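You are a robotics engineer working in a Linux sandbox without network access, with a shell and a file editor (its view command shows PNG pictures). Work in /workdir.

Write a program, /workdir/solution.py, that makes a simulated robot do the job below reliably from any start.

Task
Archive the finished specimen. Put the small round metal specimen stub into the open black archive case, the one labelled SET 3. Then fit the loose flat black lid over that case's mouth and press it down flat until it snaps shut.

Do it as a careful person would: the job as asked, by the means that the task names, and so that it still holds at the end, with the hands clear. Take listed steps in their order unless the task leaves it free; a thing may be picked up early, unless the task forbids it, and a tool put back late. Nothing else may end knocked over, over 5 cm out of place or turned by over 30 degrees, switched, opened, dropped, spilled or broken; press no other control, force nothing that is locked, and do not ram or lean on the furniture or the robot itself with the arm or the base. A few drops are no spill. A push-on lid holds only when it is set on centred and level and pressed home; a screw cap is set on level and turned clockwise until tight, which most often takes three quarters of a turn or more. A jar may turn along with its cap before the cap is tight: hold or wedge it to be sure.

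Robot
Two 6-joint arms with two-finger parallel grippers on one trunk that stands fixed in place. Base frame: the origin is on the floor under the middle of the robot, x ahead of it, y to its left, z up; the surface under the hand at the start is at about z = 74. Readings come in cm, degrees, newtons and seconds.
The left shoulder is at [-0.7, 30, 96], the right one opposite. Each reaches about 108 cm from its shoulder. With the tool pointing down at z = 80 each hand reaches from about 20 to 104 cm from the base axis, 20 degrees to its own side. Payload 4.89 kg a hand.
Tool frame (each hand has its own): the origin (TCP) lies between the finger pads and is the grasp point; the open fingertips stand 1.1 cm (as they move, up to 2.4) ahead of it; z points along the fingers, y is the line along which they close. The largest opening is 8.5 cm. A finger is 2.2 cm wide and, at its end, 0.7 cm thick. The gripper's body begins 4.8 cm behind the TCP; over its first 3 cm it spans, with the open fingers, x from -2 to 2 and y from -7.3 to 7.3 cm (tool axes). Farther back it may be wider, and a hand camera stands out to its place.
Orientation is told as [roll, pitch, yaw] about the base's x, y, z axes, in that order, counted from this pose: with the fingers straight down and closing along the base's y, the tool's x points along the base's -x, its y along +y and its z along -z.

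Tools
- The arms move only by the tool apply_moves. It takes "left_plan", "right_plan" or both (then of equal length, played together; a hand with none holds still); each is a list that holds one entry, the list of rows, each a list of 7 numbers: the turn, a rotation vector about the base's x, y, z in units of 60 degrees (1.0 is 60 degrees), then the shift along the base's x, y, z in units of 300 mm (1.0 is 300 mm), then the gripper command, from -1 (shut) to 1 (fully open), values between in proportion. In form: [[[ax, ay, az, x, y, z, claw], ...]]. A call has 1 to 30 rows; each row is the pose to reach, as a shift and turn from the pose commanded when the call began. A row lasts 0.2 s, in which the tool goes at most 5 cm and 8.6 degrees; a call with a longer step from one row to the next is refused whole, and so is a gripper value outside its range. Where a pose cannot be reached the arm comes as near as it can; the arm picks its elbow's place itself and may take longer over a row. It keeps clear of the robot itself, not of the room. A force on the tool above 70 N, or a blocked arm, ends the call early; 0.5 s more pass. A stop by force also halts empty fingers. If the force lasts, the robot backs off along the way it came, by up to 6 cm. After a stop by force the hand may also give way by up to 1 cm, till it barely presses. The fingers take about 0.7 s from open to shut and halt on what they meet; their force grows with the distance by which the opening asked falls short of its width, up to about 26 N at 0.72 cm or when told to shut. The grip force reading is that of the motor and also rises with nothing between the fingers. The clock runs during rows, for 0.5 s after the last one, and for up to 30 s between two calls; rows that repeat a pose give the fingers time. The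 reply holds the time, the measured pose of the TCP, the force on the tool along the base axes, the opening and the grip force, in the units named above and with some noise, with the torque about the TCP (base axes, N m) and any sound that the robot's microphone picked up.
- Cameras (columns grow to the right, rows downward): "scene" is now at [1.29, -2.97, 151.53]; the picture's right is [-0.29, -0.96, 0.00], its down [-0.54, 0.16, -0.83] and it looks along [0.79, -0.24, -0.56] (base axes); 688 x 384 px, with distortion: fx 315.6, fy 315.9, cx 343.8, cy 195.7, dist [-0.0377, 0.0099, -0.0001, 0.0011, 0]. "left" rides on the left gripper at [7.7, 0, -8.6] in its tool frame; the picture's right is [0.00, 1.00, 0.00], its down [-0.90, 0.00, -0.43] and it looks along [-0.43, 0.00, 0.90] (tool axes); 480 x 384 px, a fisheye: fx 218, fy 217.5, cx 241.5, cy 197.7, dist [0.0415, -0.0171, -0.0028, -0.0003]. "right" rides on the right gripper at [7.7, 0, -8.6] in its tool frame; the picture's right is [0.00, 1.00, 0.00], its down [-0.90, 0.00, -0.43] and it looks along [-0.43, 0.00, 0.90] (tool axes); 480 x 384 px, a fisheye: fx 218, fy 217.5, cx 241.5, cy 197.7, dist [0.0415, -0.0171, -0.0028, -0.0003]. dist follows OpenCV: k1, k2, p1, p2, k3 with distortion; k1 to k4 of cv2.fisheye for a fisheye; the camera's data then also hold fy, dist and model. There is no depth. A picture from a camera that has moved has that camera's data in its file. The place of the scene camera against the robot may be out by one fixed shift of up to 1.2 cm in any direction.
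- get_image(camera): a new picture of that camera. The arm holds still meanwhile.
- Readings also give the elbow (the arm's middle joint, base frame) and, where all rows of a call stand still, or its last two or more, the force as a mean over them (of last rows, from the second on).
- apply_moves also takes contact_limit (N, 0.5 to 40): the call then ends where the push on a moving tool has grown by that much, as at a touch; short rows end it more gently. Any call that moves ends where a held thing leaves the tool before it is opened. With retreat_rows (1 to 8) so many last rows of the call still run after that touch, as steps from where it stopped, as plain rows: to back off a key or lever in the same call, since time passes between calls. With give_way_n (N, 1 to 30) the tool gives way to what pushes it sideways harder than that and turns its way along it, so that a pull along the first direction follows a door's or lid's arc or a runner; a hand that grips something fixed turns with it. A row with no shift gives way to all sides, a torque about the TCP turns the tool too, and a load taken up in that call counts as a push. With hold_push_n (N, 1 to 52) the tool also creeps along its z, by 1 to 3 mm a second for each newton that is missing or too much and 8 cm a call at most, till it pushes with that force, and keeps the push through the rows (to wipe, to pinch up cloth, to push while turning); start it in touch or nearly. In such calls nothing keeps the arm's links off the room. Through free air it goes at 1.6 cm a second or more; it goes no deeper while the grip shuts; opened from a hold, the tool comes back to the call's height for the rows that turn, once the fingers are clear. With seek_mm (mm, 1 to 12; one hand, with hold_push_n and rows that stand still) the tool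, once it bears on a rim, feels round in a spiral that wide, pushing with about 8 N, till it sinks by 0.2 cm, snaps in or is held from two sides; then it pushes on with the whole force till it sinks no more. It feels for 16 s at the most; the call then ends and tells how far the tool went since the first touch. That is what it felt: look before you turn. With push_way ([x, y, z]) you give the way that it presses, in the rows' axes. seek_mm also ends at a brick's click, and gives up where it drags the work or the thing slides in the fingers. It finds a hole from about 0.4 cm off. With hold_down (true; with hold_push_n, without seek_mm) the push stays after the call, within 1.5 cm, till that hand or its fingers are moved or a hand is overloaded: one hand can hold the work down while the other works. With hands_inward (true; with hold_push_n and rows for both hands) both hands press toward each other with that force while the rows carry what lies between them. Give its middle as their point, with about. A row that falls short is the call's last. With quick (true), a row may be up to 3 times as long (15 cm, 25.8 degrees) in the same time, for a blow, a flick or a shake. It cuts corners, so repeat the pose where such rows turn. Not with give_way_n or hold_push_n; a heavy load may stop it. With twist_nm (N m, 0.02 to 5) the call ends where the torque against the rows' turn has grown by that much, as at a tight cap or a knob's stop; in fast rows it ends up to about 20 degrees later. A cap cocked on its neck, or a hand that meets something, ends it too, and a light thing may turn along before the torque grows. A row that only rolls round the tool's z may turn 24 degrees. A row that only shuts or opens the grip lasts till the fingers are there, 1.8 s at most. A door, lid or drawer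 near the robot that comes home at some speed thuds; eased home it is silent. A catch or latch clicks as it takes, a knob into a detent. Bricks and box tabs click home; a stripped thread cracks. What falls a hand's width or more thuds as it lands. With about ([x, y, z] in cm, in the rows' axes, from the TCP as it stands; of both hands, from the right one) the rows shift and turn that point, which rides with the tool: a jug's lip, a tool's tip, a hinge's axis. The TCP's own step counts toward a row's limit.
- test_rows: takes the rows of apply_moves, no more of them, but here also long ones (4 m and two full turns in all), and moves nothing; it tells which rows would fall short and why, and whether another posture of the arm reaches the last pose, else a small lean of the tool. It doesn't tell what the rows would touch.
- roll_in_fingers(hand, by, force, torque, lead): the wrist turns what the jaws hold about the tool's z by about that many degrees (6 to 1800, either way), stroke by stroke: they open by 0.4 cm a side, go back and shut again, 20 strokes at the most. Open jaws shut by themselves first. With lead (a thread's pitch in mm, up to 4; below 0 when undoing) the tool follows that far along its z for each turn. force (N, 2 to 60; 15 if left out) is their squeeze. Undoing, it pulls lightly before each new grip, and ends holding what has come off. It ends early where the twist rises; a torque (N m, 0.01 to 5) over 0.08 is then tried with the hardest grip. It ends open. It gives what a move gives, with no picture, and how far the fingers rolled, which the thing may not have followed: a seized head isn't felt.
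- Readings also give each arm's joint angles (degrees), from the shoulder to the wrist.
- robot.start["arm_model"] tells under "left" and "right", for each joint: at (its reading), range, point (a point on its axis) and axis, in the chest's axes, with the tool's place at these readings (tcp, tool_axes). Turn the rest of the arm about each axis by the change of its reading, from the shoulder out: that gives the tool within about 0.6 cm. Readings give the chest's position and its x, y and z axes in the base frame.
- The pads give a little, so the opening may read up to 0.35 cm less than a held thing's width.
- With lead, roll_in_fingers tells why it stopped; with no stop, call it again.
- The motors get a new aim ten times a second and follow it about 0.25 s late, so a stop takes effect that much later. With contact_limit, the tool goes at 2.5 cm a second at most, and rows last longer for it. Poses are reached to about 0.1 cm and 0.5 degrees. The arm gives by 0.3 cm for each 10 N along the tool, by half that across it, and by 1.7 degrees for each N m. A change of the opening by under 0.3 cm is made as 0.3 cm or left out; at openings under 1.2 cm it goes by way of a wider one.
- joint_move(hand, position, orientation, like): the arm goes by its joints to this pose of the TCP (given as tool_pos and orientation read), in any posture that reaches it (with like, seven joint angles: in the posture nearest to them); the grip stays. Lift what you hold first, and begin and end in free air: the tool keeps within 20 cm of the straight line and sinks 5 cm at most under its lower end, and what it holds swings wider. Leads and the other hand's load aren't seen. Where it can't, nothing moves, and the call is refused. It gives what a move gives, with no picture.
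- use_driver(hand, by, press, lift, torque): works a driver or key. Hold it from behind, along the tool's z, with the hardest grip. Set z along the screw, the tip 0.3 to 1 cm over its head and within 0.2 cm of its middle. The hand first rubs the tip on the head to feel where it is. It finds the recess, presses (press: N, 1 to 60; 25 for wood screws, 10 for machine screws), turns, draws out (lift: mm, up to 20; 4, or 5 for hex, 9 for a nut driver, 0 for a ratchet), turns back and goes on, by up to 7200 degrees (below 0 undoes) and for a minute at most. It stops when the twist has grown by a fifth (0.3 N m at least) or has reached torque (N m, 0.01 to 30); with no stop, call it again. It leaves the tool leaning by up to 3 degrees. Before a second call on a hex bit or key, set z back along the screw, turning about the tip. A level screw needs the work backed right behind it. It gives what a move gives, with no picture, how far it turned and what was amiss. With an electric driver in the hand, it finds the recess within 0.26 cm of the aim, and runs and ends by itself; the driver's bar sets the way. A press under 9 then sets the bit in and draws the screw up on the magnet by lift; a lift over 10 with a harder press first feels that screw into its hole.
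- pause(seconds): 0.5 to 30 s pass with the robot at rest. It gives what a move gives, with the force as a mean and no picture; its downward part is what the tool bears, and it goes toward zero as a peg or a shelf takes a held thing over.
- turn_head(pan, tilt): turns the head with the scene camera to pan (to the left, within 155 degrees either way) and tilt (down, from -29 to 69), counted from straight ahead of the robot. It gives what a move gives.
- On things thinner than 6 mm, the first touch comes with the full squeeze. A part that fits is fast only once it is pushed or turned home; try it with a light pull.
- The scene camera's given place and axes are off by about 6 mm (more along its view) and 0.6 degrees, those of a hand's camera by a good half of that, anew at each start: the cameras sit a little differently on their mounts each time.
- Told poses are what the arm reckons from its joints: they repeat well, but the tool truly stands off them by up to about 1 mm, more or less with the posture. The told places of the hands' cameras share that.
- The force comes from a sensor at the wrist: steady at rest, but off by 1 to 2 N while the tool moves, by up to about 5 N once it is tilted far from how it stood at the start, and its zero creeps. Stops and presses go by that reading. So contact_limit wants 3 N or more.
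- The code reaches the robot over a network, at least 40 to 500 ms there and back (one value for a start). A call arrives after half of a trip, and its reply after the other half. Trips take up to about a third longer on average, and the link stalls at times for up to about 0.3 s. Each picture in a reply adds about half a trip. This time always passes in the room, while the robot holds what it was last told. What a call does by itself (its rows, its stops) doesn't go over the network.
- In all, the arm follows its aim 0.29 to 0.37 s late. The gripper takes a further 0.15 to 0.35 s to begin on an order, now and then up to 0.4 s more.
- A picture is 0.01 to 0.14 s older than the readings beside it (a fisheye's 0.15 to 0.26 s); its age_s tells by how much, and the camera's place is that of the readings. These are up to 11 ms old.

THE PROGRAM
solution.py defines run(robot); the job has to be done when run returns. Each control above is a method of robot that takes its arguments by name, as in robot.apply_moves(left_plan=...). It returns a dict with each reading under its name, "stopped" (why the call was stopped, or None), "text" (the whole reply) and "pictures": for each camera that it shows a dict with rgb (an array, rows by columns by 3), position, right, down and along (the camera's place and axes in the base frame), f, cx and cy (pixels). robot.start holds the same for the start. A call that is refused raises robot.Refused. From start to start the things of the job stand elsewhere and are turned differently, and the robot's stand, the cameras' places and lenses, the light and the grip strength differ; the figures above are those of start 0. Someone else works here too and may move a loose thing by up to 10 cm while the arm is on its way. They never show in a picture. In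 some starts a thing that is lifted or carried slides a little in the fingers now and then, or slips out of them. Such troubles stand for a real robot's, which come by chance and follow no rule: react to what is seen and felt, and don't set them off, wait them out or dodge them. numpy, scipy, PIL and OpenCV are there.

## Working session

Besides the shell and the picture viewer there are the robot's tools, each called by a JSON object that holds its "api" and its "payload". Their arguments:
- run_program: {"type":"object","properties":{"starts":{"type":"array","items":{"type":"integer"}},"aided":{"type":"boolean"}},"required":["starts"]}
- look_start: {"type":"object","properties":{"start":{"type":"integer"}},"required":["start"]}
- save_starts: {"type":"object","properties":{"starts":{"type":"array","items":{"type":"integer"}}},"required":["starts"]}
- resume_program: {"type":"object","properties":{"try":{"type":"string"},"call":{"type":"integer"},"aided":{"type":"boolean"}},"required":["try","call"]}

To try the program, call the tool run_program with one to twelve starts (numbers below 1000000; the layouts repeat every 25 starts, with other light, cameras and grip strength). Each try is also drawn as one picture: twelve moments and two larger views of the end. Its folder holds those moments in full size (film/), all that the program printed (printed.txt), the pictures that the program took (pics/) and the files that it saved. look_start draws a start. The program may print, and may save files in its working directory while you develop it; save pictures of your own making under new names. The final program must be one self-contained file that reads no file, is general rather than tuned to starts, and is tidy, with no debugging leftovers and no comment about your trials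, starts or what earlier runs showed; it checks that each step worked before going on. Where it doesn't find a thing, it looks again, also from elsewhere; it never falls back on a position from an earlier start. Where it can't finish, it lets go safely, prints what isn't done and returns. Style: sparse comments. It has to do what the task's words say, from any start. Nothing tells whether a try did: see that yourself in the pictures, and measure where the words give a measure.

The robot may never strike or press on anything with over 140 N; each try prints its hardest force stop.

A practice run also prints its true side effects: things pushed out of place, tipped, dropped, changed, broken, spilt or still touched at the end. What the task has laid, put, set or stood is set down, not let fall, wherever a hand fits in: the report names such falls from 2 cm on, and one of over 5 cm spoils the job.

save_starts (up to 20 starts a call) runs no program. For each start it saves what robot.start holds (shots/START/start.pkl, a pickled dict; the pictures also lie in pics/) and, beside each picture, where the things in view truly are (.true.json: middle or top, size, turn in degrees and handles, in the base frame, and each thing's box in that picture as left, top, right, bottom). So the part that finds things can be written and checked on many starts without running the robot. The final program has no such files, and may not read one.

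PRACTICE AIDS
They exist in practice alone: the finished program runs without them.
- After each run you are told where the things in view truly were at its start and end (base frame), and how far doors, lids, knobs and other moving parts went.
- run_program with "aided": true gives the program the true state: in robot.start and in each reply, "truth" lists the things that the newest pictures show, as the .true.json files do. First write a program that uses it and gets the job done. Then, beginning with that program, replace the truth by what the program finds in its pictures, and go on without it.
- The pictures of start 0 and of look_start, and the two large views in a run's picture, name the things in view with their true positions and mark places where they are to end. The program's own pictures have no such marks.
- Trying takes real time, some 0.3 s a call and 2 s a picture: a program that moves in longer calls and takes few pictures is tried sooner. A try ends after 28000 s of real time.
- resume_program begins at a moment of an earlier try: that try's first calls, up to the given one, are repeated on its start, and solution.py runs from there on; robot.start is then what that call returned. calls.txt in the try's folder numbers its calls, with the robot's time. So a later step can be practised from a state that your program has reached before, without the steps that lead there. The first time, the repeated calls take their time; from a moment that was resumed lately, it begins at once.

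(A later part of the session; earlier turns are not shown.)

```bash
cd /workdir/dev && sed -n 1,400p p3_job.py
```

```text
# Hand, opening, clearance wanted, and whether awkward grasps are allowed.
STUB_TRIES = (("right", 5.2, 1.5, False), ("left", 5.2, 0.8, False), ("right", 5.2, 0.6, False),
              ("left", 4.4, 0.5, True), ("right", 4.4, 0.5, True), ("left", 3.6, 0.2, True), ("right", 3.6, 0.2, True))
# Leans, rolls and offsets across the pads.
PLAIN_GRASPS = ([0, -10, 10, -20, 20, -30, -38], [0], [0])
CRAMPED_GRASPS = ([0, -10, 10, -20, 20, -30, 30, -38, 40, -45, 50, 60], [0, -10, 10], [0, -0.6, 0.6])
DRAG_WAYS = (("left", (0, 9, 0)), ("right", (-7, 0, 0)))
STUB_SPHERES = [(-0.6, 0, 2.0, 0.8), (0.6, 0, 2.0, 0.8)]
STUB_LEAN = {"left": 0, "right": -20}
STUB_LEVEL = TABLE + STUB_HEIGHT / 2
# Low enough for a harmless fall, high enough for the fingers to pass over a fallen stub.
CARRY_HEIGHT = STUB_HEIGHT + 0.4
DEEP_BITES, SHALLOW_BITE, ASIDE = (2.8, 2.0, 1.2), 0.48, 2.4
# Shutting pads centre what they hold and square it up.
SQUARED_UP = (1, 0, 1, 0, 1, 0)
GRIP_WIDTHS = {"stub": (1.5, 3.3), "lid": (6.75, 7.5)}
# Closing only as far as the full squeeze needs keeps the fingers from flinging a lid that slips.
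SQUEEZE = {"stub": 0.0, "lid": WIDTH - 1.2}
SIDE_VIEWS = ((2, 13, 5), (2, -13, 5), (2, 15, 9), (-2, 12, 5), (-2, -16, 12), (2, 18, 13), (-8, 16, 10))
OVERVIEWS = (((12, 22), (22, 7)), ((8, 34), (6, 12)), ((30, 14), (20, 2)))
PARKING = {"left": (12, 76, 114), "right": (12, 6, 116)}
# The stretch of the bench where each hand keeps clear of the other, parked one.
STRETCH = {"left": (24, BENCH_SPAN), "right": (-5, 56)}
OTHER = {"left": "right", "right": "left"}
VIEWPOINTS = (("left", 26, 58, 113), ("left", 10, 56, 104), ("left", 22, 84, 110),
              ("right", 5, 40, 104), ("right", 12, 22, 110), ("right", 14, 4, 112), ("right", 30, 8, 112))


class Mishap(Exception):
    """A step failed; the caller may look again and retry."""


class Arms:
    """Moves the hands round the known obstacles and takes their pictures."""

    def __init__(self, robot):
        self.robot, self.state = robot, robot.start
        self.opening = {hand: OPEN for hand in SIDE}
        self.load = {hand: None for hand in SIDE}
        self.mount = {hand: np.zeros(6) for hand in SIDE}
        self.bench = self.case = self.lid = self.held = self.perch = None
        self.snapped = False

    def pose(self, hand):
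        return np.array([*self.state[hand + "_tool_pos"], *self.state[hand + "_orientation"]])

    def width(self, hand):
        return self.state[hand + "_width"]

    def look(self, camera):
        picture = self.robot.get_image(camera=camera)["pictures"][camera]
        if camera == "scene":
            return View(picture)
        view = View(picture, self.pose(camera), self.width(camera))
        view.correct(self.mount[camera])
        return view

    def boxes(self, *without, above=TABLE):
        boxes = {name: (self.bench, *box) for name, box in FIXTURES.items()}
        if self.case is not None:
            boxes["case"] = slab(spot_of(self.case), TABLE, RIM + LID_THICK)
        if self.lid is not None:
            boxes["lid"] = slab(spot_of(self.lid), self.lid[2] - LID_THICK, self.lid[2])
        return [box for name, box in boxes.items() if name not in without and box[2][2] > above + 0.3]

    def shape(self, hand):
        spheres = hand_spheres(self.width(hand))
        if self.load[hand] == "stub":
            return np.vstack([spheres, STUB_SPHERES])
        if self.load[hand] == "lid":
            edges = place(self.held, lattice(np.linspace(-8.1, 8.1, 7), [-3.2, 3.2], [-0.3])) @ FINGERS_DOWN
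            return np.vstack([spheres, np.column_stack([edges, np.full(len(edges), 0.5)])])
        return spheres

    def choose(self, hand, poses, costs=0.0, shape=None, need=0.8, above=TABLE):
        """The pose with the best balance of clearance and cost, or None if none is clear."""
        gaps = clearance(hand, np.array(poses), self.shape(hand) if shape is None else shape, self.boxes(above=above))
        return pick(poses, gaps, costs, need)

    def play(self, hand, poses, **options):
        start = self.pose(hand)
        turns = Rotation.from_matrix(attitude(poses) @ attitude(start).T).as_rotvec(degrees=True)
        claw = np.full(len(poses), 2 * self.opening[hand] / OPEN - 1)
        rows = np.column_stack([turns / 60, (poses[:, :3] - start[:3]) / 30, claw])
        reply = self.state = self.robot.apply_moves(**{hand + "_plan": [rows.tolist()]}, **options)
        self.snapped |= "snap" in str(reply.get("heard"))
        load = self.load[hand]
        if load and reply["stopped"]:
            self.state = self.robot.pause(seconds=1.0)
        if load and not GRIP_WIDTHS[load][0] < self.width(hand) < GRIP_WIDTHS[load][1]:
            self.load[hand] = None
            self.dropped(load, self.pose(hand))
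            raise Mishap(f"the {load} slipped out of the {hand} hand")
        if "leant on" in reply["text"]:
            raise Mishap(f"the {hand} arm touched something")
        return reply

    def dropped(self, thing, hand_pose):
        """Told when a load has left the hand, with the pose where the hand stopped."""

    def move(self, hand, *corners):
        """Go through the corner poses in straight lines, easing off at each."""
        for way in (corners, corners[-1:]):
            start = self.pose(hand)
            rows = np.concatenate([eased(a, b) for a, b in zip((start, *way), way)])
            for poses in np.array_split(rows, (len(rows) + 29) // 30):
                start = self.pose(hand)
                if self.play(hand, poses)["stopped"] or np.linalg.norm(self.state[hand + "_contact_force"]) > 10:
                    self.perch = self.perch or (hand, start)
                    raise Mishap(f"the {hand} arm met something on its way")
            if stride(self.pose(hand), corners[-1]) < 0.6:
                return
        raise Mishap(f"the {hand} arm did not get where it was sent")

    def plan(self, hand, goal):
        return route(hand, self.pose(hand), goal, self.shape(hand), self.boxes(), self.bench, bool(self.load[hand]))

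    def first_in_reach(self, hand, stages, shape, boxes, costs, need):
        """The best first-stage pose that is clear at every stage and has a way to its last one, or None."""
        gaps = np.full(len(costs), np.inf)
        for poses in stages:
            clear = gaps > need
            if clear.any():
                gaps[clear] = np.minimum(gaps[clear], clearance(hand, poses[clear], shape, boxes))
        order = np.argsort(costs - np.minimum(gaps, 3.0))
        return next((stages[0][i] for i in order[gaps[order] > need][:5] if self.plan(hand, stages[-1][i]) is not None), None)

    def travel(self, hand, goal):
        if goal is None or self.choose(hand, [goal], need=0.0) is None:
            raise Mishap(f"no clear pose for the {hand} hand")
        self.perch, way = None, self.plan(hand, goal)
        if way is None:
            raise Mishap(f"no clear way for the {hand} hand")
        for corner in way:
            self.move(hand, corner)
        self.perch = hand, goal

    def back_off(self):
        """Return to where the last planned way ended, which is in free air."""
        perch, self.perch = self.perch, None
        if perch is not None and stride(self.pose(perch[0]), perch[1]) > 0.6:
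            self.move(*perch)

    def settle(self, hand, goal, tolerance):
        for _ in range(4):
            self.move(hand, goal)
            if np.linalg.norm(self.pose(hand)[:2] - goal[:2]) < tolerance:
                break

    def feel(self, hand, goal, step=0.25):
        """Go slowly to the goal and tell whether a touch ended the move first."""
        start = self.pose(hand)
        poses = between(start, goal, min(30, int(stride(start, goal) / step) + 1))
        return bool(self.play(hand, poses, contact_limit=3.5)["stopped"])

    def stay(self, hand, rows, **options):
        return self.play(hand, np.array([self.pose(hand)] * rows), **options)

    def fingers(self, hand, opening):
        if opening != self.opening[hand]:
            self.opening[hand], self.load[hand] = opening, None
            self.stay(hand, 2)

    def grasp(self, hand, thing):
        before = self.opening[hand]
        self.fingers(hand, SQUEEZE[thing])
        low, high = GRIP_WIDTHS[thing]
        if not low < self.width(hand) < high:
            self.fingers(hand, before)
            raise Mishap(f"the {hand} hand missed the {thing}")
        self.load[hand] = thing

    def hover(self, hand, point, yaw=None):
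        """Bring the hand to a viewpoint, or as near to it as the arm and the room allow."""
        offsets = lattice([0, -4, -8, -14], [0, -4, 4], [0, 3, 7, 14])
        poses = [pose_at(point + offset, self.bench[2] if yaw is None else yaw) for offset in offsets]
        self.travel(hand, self.choose(hand, poses, 0.2 * np.abs(offsets).sum(1), None if self.load[hand] else hand_spheres(OPEN)))
        if not self.load[hand]:
            self.fingers(hand, OPEN)
        return self.look(hand)

    def park(self, hand):
        self.travel(hand, pose_at(at(self.bench, *PARKING[hand]), self.bench[2]))


def grip_on_lid(x, lean, bite):
    """The hand's pose in the lid's frame, holding it at x with the fingertips this far below its top."""
    depth = bite - corner_drop(lean)
    return backed(pose_at((x - max(depth - 0.3, -0.6) * np.tan(np.radians(lean)), 0, -depth), 0, lean), tip_reach(WIDTH))


def grips_on_stub(stub, opening, options):
    """Poses round the stub for rows of (yaw, lean, roll, offset), with the fingertips just above what it lies on."""
    yaw, lean, roll, offset = options.T
    ahead = offset - np.clip(0.018 * lean, -0.7, 0.7)
    height = 0.12 + corner_drop(lean) + (opening / 2 + 0.7) * np.abs(np.sin(np.radians(roll)))
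    tips = stub + np.column_stack([ahead * np.cos(np.radians(yaw)), ahead * np.sin(np.radians(yaw)), height - STUB_HEIGHT / 2])
    return backed(np.column_stack([tips, roll, lean, yaw]), tip_reach(2 * STUB_RADIUS))


def pick(options, gaps, costs, need):
    merit = np.where(gaps > need, np.minimum(gaps, 3.0) - costs, -np.inf)
    return options[merit.argmax()] if np.isfinite(merit.max()) else None


class Job(Arms):
    def __init__(self, robot):
        super().__init__(robot)
        self.stub = self.lost_at = self.lid_home = None
        self.letdowns = []
        self.stored = self.raised = self.released = False

    def dropped(self, thing, hand_pose):
        pose = compose(hand_pose, self.held)
        log("LOST", thing, local(self.bench, pose[:3]))
        if thing == "stub":
            self.lost_at = pose[:3]
            self.released = (np.abs(local(spot_of(self.case), pose[:3])[:2]) < [LENGTH / 2 - 1, WIDTH / 2 - 1]).all()
        elif same_place(pose, self.case, 4.0):
            self.lid = pose_at((*pose[:2], RIM + LID_THICK), pose[5])

    def locate_bench(self):
        """Find the bench roughly with the head camera, turning the head if it does not show well."""
        for pan in (None, 0, -20, 20):
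            if pan is not None:
                self.state = self.robot.turn_head(pan=pan, tilt=42)
            view = self.look("scene")
            bench, score = find_bench([view])
            log("rough", bench, score)
            if score > 0.44:
                self.bench = bench
                return view
        raise Mishap("the bench was not found")

    def survey(self):
        scene, self.mount["right"] = self.locate_bench(), np.zeros(6)
        for hand in SIDE:
            if self.pose(hand)[2] < 119:
                self.move(hand, shifted(self.pose(hand), UP * (120 - self.pose(hand)[2])))
        left = self.hover("left", at(self.bench, *VIEWPOINTS[0][1:]))
        right = self.overview(OVERVIEWS[0])
        self.bench, score = find_bench([left] + right, self.bench)
        spot = find_case(right + [scene], self.bench)
        self.case = pose_at((*spot[:2], RIM), spot[2])
        log("bench", self.bench, score, "case", self.case)
        self.calibrate(right[1])
        for view in right:
            view.correct(self.mount["right"])
        self.bench, _ = find_bench(right, self.bench)
        self.lid = find_lid(right, self.bench, self.case)
        stub, score = self.spot_stub(left)
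        self.stub = stub if score > 0.3 else None
        log("bench", self.bench, "lid", self.lid)

    def overview(self, points):
        return [self.hover("right", at(self.bench, x, y, 116)) for x, y in points]

    def look_into_case(self, first=10):
        """Measure the case from straight above its mouth."""
        for height in (first, 10, 14, 7):
            yaw = wrap(self.case[5], 180)
            view = self.hover("right", at((*self.case[:2], yaw), 3, 0, RIM + height), yaw)
            case = measure_case(view, self.bench, self.case, LEVEL_LEEWAY if self.mount["right"].any() else LOOSE_LEEWAY)
            log("into", case)
            if case is None:
                spot = find_case([view, self.hover("right", at(self.bench, 20, 10, 116))], self.bench)
                self.case = pose_at((*spot[:2], RIM), spot[2])
                continue
            steady, self.case = np.linalg.norm(case[:2] - self.case[:2]) < 1.5, case
            if steady:
                return view
        raise Mishap("the open case was not found")

    def calibrate(self, far):
        """Find the right camera's mounting error from views of the rim with the wrist turned."""
        views = [self.look_into_case()]
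        for side in (-90, 90):
            poses = [pose_at(at((*self.case[:2], self.case[5] + side), 5, 0, RIM + z), wrap(self.case[5] + side)) for z in (9, 13, 18)]
            pose = self.choose("right", poses, np.arange(3) * 0.3, need=1.5)
            if pose is not None and abs(pose[5]) < 135:
                self.travel("right", pose)
                views.append(self.look("right"))
        yaw = wrap(self.case[5], 180)
        views.append(self.hover("right", at((*self.case[:2], yaw), 2, 12, RIM + 7), yaw))
        case, error = calibration(views + [far], self.case)
        log("calibrated", len(views), case, error)
        if case is None:
            raise Mishap("the views of the case do not agree")
        self.case, self.mount["right"] = case, error

    def spot_stub(self, view, expected=None, reach=BENCH_SPAN):
        """The likeliest stub in the view, lying any way up, and its score, which is raised near the expected place."""
        surfaces = [(self.bench, (0, 0, 0), (BENCH_DEPTH, BENCH_SPAN, TABLE), 0), (self.bench, *FIXTURES["shut cases"])]
        surfaces += [] if self.lid is None else [slab(spot_of(self.lid), TABLE, self.lid[2])]
        best = None, 0.0
        for surface in surfaces:
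            for *point, score in stub_candidates(view, surface, self.boxes(above=surface[2][2]), expected, reach):
                if expected is not None:
                    score *= np.interp(np.linalg.norm((point - expected)[:2]), [5, 10], [1.3, 1])
                if score > best[1] and sum(np.linalg.norm(point - other) < 1.5 for other in self.letdowns) < 2:
                    best = np.array(point), score
        log("spot stub", *best)
        return best

    def search_stub(self):
        """Look round from where the stub was last known; None if there is no sign of it."""
        viewpoints = [(hand, at(self.bench, *point)) for hand, *point in VIEWPOINTS]
        if self.lost_at is not None:
            hand = "left" if local(self.bench, self.lost_at)[1] > 44 else "right"
            viewpoints.append((hand, np.array([*self.lost_at[:2], TABLE + 26])))
            viewpoints.sort(key=lambda item: np.linalg.norm((item[1] - self.lost_at)[:2]))
        best = None, 0.35 if self.released else 0.19
        for hand, point in viewpoints:
            self.park(OTHER[hand])
            best = max(best, self.spot_stub(self.hover(hand, point), self.lost_at), key=lambda item: item[1])
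            if best[1] > 0.35:
                break
        return best[0]

    def find_stub(self):
        """Look for the stub in the case, if it has been lifted that high, and then round the bench."""
        if self.raised:
            self.stored = any(stub_shows_inside(self.look_into_case(height), self.case) for height in (10, 5, 7))
            if self.stored:
                return
            self.search_lid()
        self.stub = self.search_stub()
        if self.stub is None and not self.released:
            raise Mishap("the stub was not found")
        if self.stub is None:
            print("The stub does not show in the dark case, but it left the hand at its mouth and lies nowhere else.")
            self.stored = True

    def stub_grasp(self):
        """The hand to take the stub with, its pose and its opening, or None; roomy and plain grasps come first."""
        boxes, rim = self.boxes(above=self.stub[2] - STUB_HEIGHT / 2), self.stub + circle(STUB_RADIUS, 0.4)[::6]
        y = local(self.bench, self.stub)[1]
        tries = [item for item in STUB_TRIES if STRETCH[item[0]][0] < y < STRETCH[item[0]][1]]
        for hand, opening, need, cramped in sorted(tries, key=lambda item: item[0] == "left" and y < FIXTURES["binder"][0][1]):
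            options = lattice(around(0, 135, 15), *(CRAMPED_GRASPS if cramped else PLAIN_GRASPS))
            stages = [backed(grips_on_stub(self.stub, opening, options), back) for back in (0, 2, 4, 6)]
            eyes = stages[-1][:, None, :3] + (tool_axes(stages[-1]) @ HAND_CAMERA)[:, None]
            costs = np.abs(options - [0, STUB_LEAN[hand], 0, 0]) @ [0.003, 0.035, 0.06, 0.8]
            costs += 0.1 * np.maximum(-30 - options[:, 1], 0) + 4 * np.any([screened(eyes, rim, box) for box in boxes], 0).mean(1)
            grasp = self.first_in_reach(hand, stages, hand_spheres(opening), boxes, costs, need)
            if grasp is not None:
                return hand, grasp, opening
        return None

    def stub_drag(self):
        """The hand to slide the stub out of a nook with, its pose on the stub's top and the shift."""
        options = lattice(around(0, 54, 9), np.arange(-30, 61, 6), around(0, 90, 15), [0, 0.6])
        poses = np.pad(options[:, :3], ((0, 0), (3, 0)))
        corners = place(poses, lattice([-1.1, 1.1], [-0.7, 0.7], [-tip_reach(0)]))
        lowness = np.exp(-corners[..., 2:] / 0.1)
        poses[:, :3] = self.stub + UP * STUB_HEIGHT / 2 - (lowness * corners).sum(1) / lowness.sum(1)
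        poses[:, 0] += options[:, 3]
        costs, boxes = np.abs(options) @ [0.01, 0.02, 0.005, 0.8], self.boxes()
        for hand, way in DRAG_WAYS:
            way = turn(UP * self.bench[2]) @ way
            track = between(self.stub, self.stub + way, 6)
            if min(box_distance(track, box).min() for box in boxes) < 1.1 or local(self.bench, track)[-1, 0] < 4:
                continue
            stages = [shifted(poses, share * way + rise * UP) for share, rise in ((0, 0), (0, 0.7), (0.3, 0), (0.3, 1.5), (1, 3.5))]
            touch = self.first_in_reach(hand, stages, hand_spheres(0), boxes, costs, 0.2)
            if touch is not None:
                return hand, touch, way
        self.forget_stub()
        raise Mishap("no hand can get at the stub")

    def drag_stub(self):
        """Slide the upright stub into the open, pressing lightly on its top with shut fingertips."""
        hand, touch, way = self.stub_drag()
        log("drag", hand, touch)
        self.park(OTHER[hand])
        self.fingers(hand, 0.0)
        self.travel(hand, shifted(touch, way + 3.5 * UP))
        seen = upright_stub(self.look(hand), self.stub)
        log("drag ring", seen)
        if seen is None:
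            self.forget_stub()
            raise Mishap("the stub does not stand where it was seen")
        touch, self.stub = shifted(touch, seen - self.stub - 0.04 * way), seen
        self.letdowns.append(seen)
        if self.feel(hand, shifted(touch, 0.7 * UP), 0.4) or not self.feel(hand, shifted(touch, -0.5 * UP), 0.1):
            raise Mishap("the fingers did not get onto the stub")
        start = self.pose(hand)
        self.play(hand, between(start, shifted(start, way), 25), hold_push_n=3, push_way=[0, 0, -1])
        self.stub = seen + way
        self.back_off()

    def forget_stub(self):
        self.letdowns.append(self.stub)
        self.stub, self.lost_at = None, self.stub

    def measure_stub(self, hand):
        view = self.look(hand)
        if not self.mount[hand].any():
```

```bash
cd /workdir/dev && sed -n 400,761p p3_job.py
```

```text
        if not self.mount[hand].any():
            self.mount[hand] = mounting_error(view.lens, view.tool, view.width)
            view.correct(self.mount[hand])
        seen = upright_stub(view, self.stub)
        log("ring", seen, self.mount[hand][:3])
        if seen is None:
            seen, score = self.spot_stub(view, self.stub, 12)
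            if score < 0.23:
                self.forget_stub()
                raise Mishap("the stub is not where it was seen")
        return seen

    def pick_stub(self):
        for _ in range(4):
            choice = self.stub_grasp()
            if choice is None:
                return self.drag_stub()
            hand, grasp, opening = choice
            self.park(OTHER[hand])
            self.fingers(hand, opening)
            self.travel(hand, backed(grasp, 6))
            seen = self.measure_stub(hand)
            shift, self.stub = seen - self.stub, seen
            grasp = shifted(grasp, shift)
            if np.linalg.norm(shift) < 0.8 and self.choose(hand, [grasp], need=0.1, above=seen[2] - STUB_HEIGHT / 2) is not None:
                break
        else:
            self.forget_stub()
            raise Mishap("the stub does not stay in one place")
        self.move(hand, backed(grasp, 3.6))
        self.letdowns.append(self.stub)
        if self.feel(hand, grasp, 0.4) and stride(self.pose(hand), grasp) > 0.5:
            raise Mishap("a finger met something beside the stub")
        self.grasp(hand, "stub")
        self.held = compose(inverse(grasp), pose_at(self.stub, grasp[5])) * SQUARED_UP
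        self.stub, self.perch, self.letdowns = None, None, []
        self.raised = self.released = False
        lifted = self.choose(hand, [shifted(grasp, CARRY_HEIGHT * UP)], need=1.0)
        self.move(hand, backed(grasp, 4) if lifted is None else lifted)

    def set_down(self, hand, places, costs=0.0):
        """Lower the load at the best of these places until it touches, and let go. Gives its pose there."""
        goal = self.choose(hand, [shifted(compose(place, inverse(self.held)), CARRY_HEIGHT * UP) for place in places], costs)
        self.travel(hand, goal)
        if not self.feel(hand, shifted(goal, -(CARRY_HEIGHT + 0.9) * UP), 0.15):
            raise Mishap(f"the {self.load[hand]} did not touch down")
        self.fingers(hand, min(self.width(hand) + 2, OPEN))
        self.perch, left = None, compose(self.pose(hand), self.held)
        self.move(hand, backed(self.pose(hand), 6))
        return left

    def set_stub_down(self, hand):
        """Set the stub down in front of the binder, where both hands reach it."""
        options = lattice([8.0, 6.0], [45.0, 48.0], [0, -30, -60, -90, 30, 60, 90])
        places = [pose_at(at(self.bench, x, y, STUB_LEVEL), yaw) for x, y, yaw in options]
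        costs = 0.003 * np.abs(options[:, 2] - self.pose(hand)[5]) + 0.1 * (options[:, 1] - options[:, 0])
        self.stub = np.array([*self.set_down(hand, places, costs)[:2], STUB_LEVEL])

    def insertion(self):
        """The deepest clear pose in the case, with the fingers closing along its length."""
        tilts = [0, -4, 4, -8, 8, -12, 12]
        options = lattice([-90, 90], tilts, tilts, [0, 1.5, 3, 4.5, 6], [0, -1, 1, -2.5, 2.5])
        poses = np.array([pose_at(at(spot_of(self.case), along, 0, RIM - 3 + rise + 0.07 * max(abs(pitch), abs(roll))),
                                  wrap(self.case[5] + side), pitch, roll) for side, pitch, roll, rise, along in options])
        poses = backed(poses, -4.4)
        costs = 0.06 * np.abs(options[:, 1:3]).sum(1) + 0.35 * options[:, 3] + 0.2 * np.abs(options[:, 4]) + 0.001 * options[:, 0]
        shape, gaps = np.vstack([hand_spheres(3.6), STUB_SPHERES]), []
        for back in (0, 3, 6, 10):
            stage = backed(poses, back)
            fits = (clearance("right", stage, shape, walls(spot_of(self.case))) > 0.55) & (np.abs(poses[:, 5]) < 135)
            gaps.append(np.where(fits, clearance("right", stage, shape, self.boxes("case")), -9))
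        goal = pick(poses, 2.5 * np.min(gaps, 0), costs, 0.0)
        if goal is None:
            raise Mishap("the hand cannot get into the case")
        return goal

    def case_is_steady(self):
        case = measure_case(self.look("right"), self.bench, self.case)
        log("case check", case)
        if case is None:
            return False
        steady = same_place(case, self.case, 0.4)
        if not steady:
            self.case = case
        return steady

    def skim(self):
        """Carry the stub just above the bench as far as the lid's stand, if the way is free."""
        start = self.pose("right")
        stub = compose(start, self.held)[:3]
        goals = [shifted(start, at(self.bench, x, 30.5, stub[2]) - stub) for x in (8, 7, 6)]
        gaps = [clearance("right", between(start, goal, 20), self.shape("right"), self.boxes()).min() for goal in goals]
        goal = pick(goals, np.minimum(gaps, 1.5), 0.2 * np.arange(3), 0.8)
        log("skim", gaps)
        if goal is not None and local(self.bench, stub)[1] > 34:
            self.move("right", goal)

    def level_way(self, top):
        """Corner poses that keep the stub level: those low to a free spot near the case, and those up and across."""
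        # A level stub that slips out stays where it lands; a tilted one rolls away.
        if self.pose("right")[2] > RIM:
            return [], []
        end, shape = compose(top, self.held)[:3], self.shape("right")
        points = place(self.bench, lattice(np.arange(6, 19, 2), np.arange(6, 33, 2), [TABLE + STAND_HEIGHT]))
        room = np.min([box_distance(points, box) for box in self.boxes()], 0)
        costs = 0.2 * np.linalg.norm(points[:, :2] - end[:2], axis=1) - np.interp(room, [0, 3.5, 5.5], [-5, 3.5, 5.5])
        options = [(cost + 0.015 * abs(yaw - self.pose("right")[5]), *point[:2], yaw) for point, cost in zip(points, costs)
                   for yaw in (top[5], top[5] / 2, 0, -top[5] / 2)]
        need = min(1.0, clearance("right", top, shape, self.boxes())[0] - 0.2)
        for _, x, y, yaw in sorted(options)[:200]:
            stops = [compose(pose_at(point, yaw), inverse(self.held)) for point in ((x, y, TABLE + 6.5), (x, y, end[2]), end)]
            poses = np.concatenate([stops[:1]] + [between(a, b, 20) for a, b in zip(stops, stops[1:] + [top])])
            if clearance("right", poses, shape, self.boxes()).min() > need:
                way = self.plan("right", stops[0])
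                if way is not None and all(corner[2] < stops[0][2] + 1 for corner in way):
                    return way, stops[1:]
        return [], []

    def insert_stub(self):
        goal = self.insertion()
        top = backed(goal, RIM + 7 - goal[2])
        log("insertion", goal)
        self.skim()
        low, high = self.level_way(top)
        for corner in low:
            self.move("right", corner)
        self.raised = True
        if high:
            self.move("right", *high)
        self.travel("right", top)
        if not self.case_is_steady():
            self.look_into_case()
            raise Mishap("the case is not where it was seen")
        if self.feel("right", backed(goal, RIM + 1.5 - goal[2]), 0.5):
            raise Mishap("the hand met the rim")
        if mouth_shows(self.look("right"), self.case) < 0.7:
            raise Mishap("the hand is not in the case's mouth")
        self.feel("right", goal, 0.4)
        self.fingers("right", 3.6)
        self.released, self.lost_at = True, goal[:3]
        self.back_off()

    def store_stub(self):
        for _ in range(10):
            if self.load["left"]:
                self.set_stub_down("left")
            elif self.load["right"]:
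                self.insert_stub()
            elif self.stub is not None:
                self.pick_stub()
            else:
                self.find_stub()
            if self.stored:
                return
        raise Mishap("the stub is not in the case yet")

    def seat(self):
        return pose_at((*self.case[:2], RIM + LID_THICK), wrap(self.case[5], 180))

    def search_lid(self):
        for points in OVERVIEWS:
            self.lid = find_lid(self.overview(points), self.bench, self.case)
            if self.lid is not None:
                return

    def view_lid(self, near, reach):
        """The lid's pose as seen from straight above where it is thought to lie, or None."""
        yaw = wrap(near[5], 180)
        view = self.hover("right", at((*near[:2], yaw), 1.5, 0, near[2] + 7), yaw)
        bare = near[2] > RIM and mouth_shows(view, self.case) > 0.75
        lid = None if bare else fit_lid([view], near, reach)
        log("lid", lid, None if lid is None else compose(inverse(self.seat()), lid), mouth_shows(view, self.case))
        return None if lid is None else pose_at(lid[:3], wrap(lid[5], 180))

    def measure_lid(self):
        self.lid = self.view_lid(self.lid, 3.0)
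        if self.lid is None:
            raise Mishap("the lid is not where it was seen")
        if self.lid_home is None:
            self.lid_home = self.lid

    def lid_grip(self, bites, targets):
        """The hand's pose in the lid's frame and the target to lay the lid at, chosen for room at both ends."""
        choices, gaps, costs = [], [], []
        for bite in bites:
            options = lattice(np.arange(0, -37, -4), [0, -1, -2, -3])
            grips = np.array([grip_on_lid(x, pitch, bite) for pitch, x in options])
            here = clearance("right", compose(self.lid, grips), hand_spheres(OPEN), self.boxes("lid", above=self.lid[2] - bite + 0.3))
            for rank, target in enumerate(targets):
                there = clearance("right", compose(target, grips), hand_spheres(WIDTH + 0.4), self.boxes("lid", "case", above=target[2] - bite + 0.3))
                choices += [(grip, target) for grip in grips]
                gaps += list(np.minimum(np.minimum(here + 0.2, there), 1.3))
                costs += list(options @ [-0.02, -0.25] - 0.8 * bite + 0.04 * rank)
        choice = pick(choices, np.array(gaps), np.array(costs), 0.4)
        log("grip", choice, max(gaps))
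        if choice is None:
            raise Mishap("the hand has no room to take the lid")
        return choice

    def take_lid(self, grip):
        grasp = compose(self.lid, grip)
        above = shifted(grasp, (2.3 - min(grip[2], 1.5)) * UP)
        self.travel("right", shifted(above, 1.5 * UP))
        self.settle("right", above, 0.15)
        lid, self.lid = self.lid, None
        if self.feel("right", grasp) and stride(self.pose("right"), grasp) > 0.4:
            raise Mishap("a finger met something beside the lid")
        self.grasp("right", "lid")
        self.held, self.perch = compose(inverse(self.pose("right")), lid) * SQUARED_UP, None

    def lid_poses(self, offsets):
        """Clear poses that hold the lid level and in line with the case, at these offsets from its seat."""
        for offset in offsets:
            pose = compose(compose(self.seat(), pose_at(offset)), inverse(self.held))
            if self.choose("right", [pose], need=0.5) is not None:
                yield pose

    def watch_case(self):
        """Look past the held lid; if the case has been moved, measure it anew from two viewpoints."""
        views = []
        for pose in self.lid_poses(SIDE_VIEWS):
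            self.travel("right", pose)
            view = self.look("right")
            view.held_lid = compose(view.tool, self.held)
            case = measure_case(view, self.bench, self.case)
            log("side", case)
            if case is None:
                continue
            if same_place(case, self.case, 0.5):
                both = fit_face(views + [view], case, True)[0] if views else self.case
                self.case = case if both is None else both
                return
            self.case, views = case, [view]
        raise Mishap("the case was not seen beside the lid")

    def lay_lid(self, target, height):
        """Lower the lid onto the rim from this height and let go."""
        goal = compose(target, inverse(self.held))
        self.settle("right", shifted(goal, height * UP), 0.07)
        self.perch = "right", shifted(goal, (height + 2) * UP)
        if not self.feel("right", shifted(goal, -0.7 * UP), 0.1):
            raise Mishap("the lid did not meet the case")
        log("seat", self.pose("right") - goal)
        self.fingers("right", WIDTH + 0.4)
        self.lid = target
        self.back_off()

    def weigh(self):
        self.state = self.robot.pause(seconds=1.5)
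        return -self.state["right_contact_force"][2]

    def put_lid_back(self):
        """Return the lid to where it first lay, unless it proves to be fast on the case."""
        self.take_lid(self.lid_grip([SHALLOW_BITE], [self.lid_home])[0])
        start, tare = self.pose("right"), self.weigh()
        self.move("right", shifted(start, 0.8 * UP))
        log("weight", self.weigh() - tare)
        if self.weigh() - tare > 2.0 and start[2] > RIM:
            self.snapped = True
            return self.lay_lid(self.seat(), 0.8)
        self.move("right", shifted(start, 3 * UP))
        self.lid = self.set_down("right", [self.lid_home])

    def fetch_lid(self):
        """Carry the lid in a deep grip and lay it on the rim a little aside, with one finger in the mouth."""
        self.look_into_case()
        self.measure_lid()
        if self.lid[2] < self.lid_home[2] - 1:
            self.put_lid_back()
            self.measure_lid()
        bites = [bite for bite in (*DEEP_BITES, SHALLOW_BITE) if self.lid[2] - bite > TABLE + 0.1]
        grip, target = self.lid_grip(bites, [compose(self.seat(), pose_at((x, y, 0))) for x in (0, -2, -4) for y in (ASIDE, -ASIDE)])
        offset, rise = compose(inverse(self.seat()), target), target[2] + 5 - self.lid[2]
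        self.take_lid(grip)
        self.move("right", shifted(self.pose("right"), 3.5 * UP))
        self.travel("right", shifted(self.pose("right"), (rise - 3.5) * UP))
        self.watch_case()
        self.travel("right", next(self.lid_poses([offset[:3] + 4.5 * UP]), None))
        self.lay_lid(compose(self.seat(), offset), 3.0)

    def centre_lid(self):
        """Take the lid by the very fingertips and shift it onto its seat."""
        grip, seat = self.lid_grip([SHALLOW_BITE], [self.seat()])
        # An overhanging lid could tip out of so shallow a grip, but leaves room for a deeper one.
        overhang = abs(local(spot_of(seat), self.lid[:3])[1])
        self.take_lid(shifted(grip, -np.interp(overhang, [1.2, 1.6], [0, 0.42]) * UP))
        self.move("right", shifted(self.pose("right"), 0.7 * UP))
        self.lay_lid(seat, 0.7)

    def press_lid(self):
        """Press on the lid's middle with shut fingers, harder each time, until it snaps."""
        options = lattice([0, -1, -2, -3], [0, -3, -6, -9], [0, -3, -6])
        poses = [backed(compose(self.lid, pose_at((x, 0, 2), 0, pitch, roll)), tip_reach(0)) for x, pitch, roll in options]
        self.fingers("right", 0.0)
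        self.travel("right", self.choose("right", poses, np.abs(options) @ [0.5, 0.15, 0.25], above=self.lid[2]))
        if not self.feel("right", shifted(self.pose("right"), -2.6 * UP), 0.15):
            self.lid = None
            raise Mishap("the fingers did not meet the lid")
        for force in (20, 34, 50):
            if not self.snapped:
                self.stay("right", 6, hold_push_n=force, push_way=[0, 0, -1])
        self.stay("right", 6, hold_push_n=1.5, push_way=[0, 0, -1])
        self.back_off()

    def shut_case(self):
        if self.load["right"]:
            self.lid = self.set_down("right", [self.seat() if self.snapped else self.lid_home])
        if self.snapped:
            return
        if self.lid is None:
            self.lid = self.view_lid(self.seat(), 6.0)
        if self.lid is None:
            self.search_lid()
        if self.lid is None:
            raise Mishap("the lid was not found")
        if self.lid[2] < RIM:
            self.fetch_lid()
        self.measure_lid()
        for _ in range(2):
            if not same_place(self.lid, self.case, 0.3):
                self.centre_lid()
                self.measure_lid()
        if not same_place(self.lid, self.case, 0.5):
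            raise Mishap("the lid does not lie square on the case")
        self.press_lid()
        if not self.snapped:
            self.measure_lid()
            self.put_lid_back()
        if not self.snapped:
            raise Mishap("the lid did not snap")

    def withdraw(self):
        """Set down what is still held and take both hands out of the way."""
        for hand in SIDE:
            if self.load[hand] == "stub":
                self.set_stub_down(hand)
            elif self.load[hand] == "lid":
                self.set_down(hand, [self.lid_home])
            if self.bench is not None:
                self.park(hand)

    def attempt(self, step, tries):
        for _ in range(tries):
            try:
                self.back_off()
                step()
                return True
            except (Mishap, self.robot.Refused) as trouble:
                log("MISHAP", trouble)
                print(f"Trouble: {trouble}.")
        return False


def run(robot):
    job = Job(robot)
    if job.attempt(job.survey, 3) and job.attempt(job.store_stub, 16):
        job.attempt(job.shut_case, 8)
    if not job.attempt(job.withdraw, 3):
        print("Not done: the hands are not back out of the way.")
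    if not job.stored:
        print("Not done: the stub is not in the case.")
    print("Done: the stub is in the case and the lid has snapped shut." if job.snapped else "Not done: the lid is not fitted.")
```

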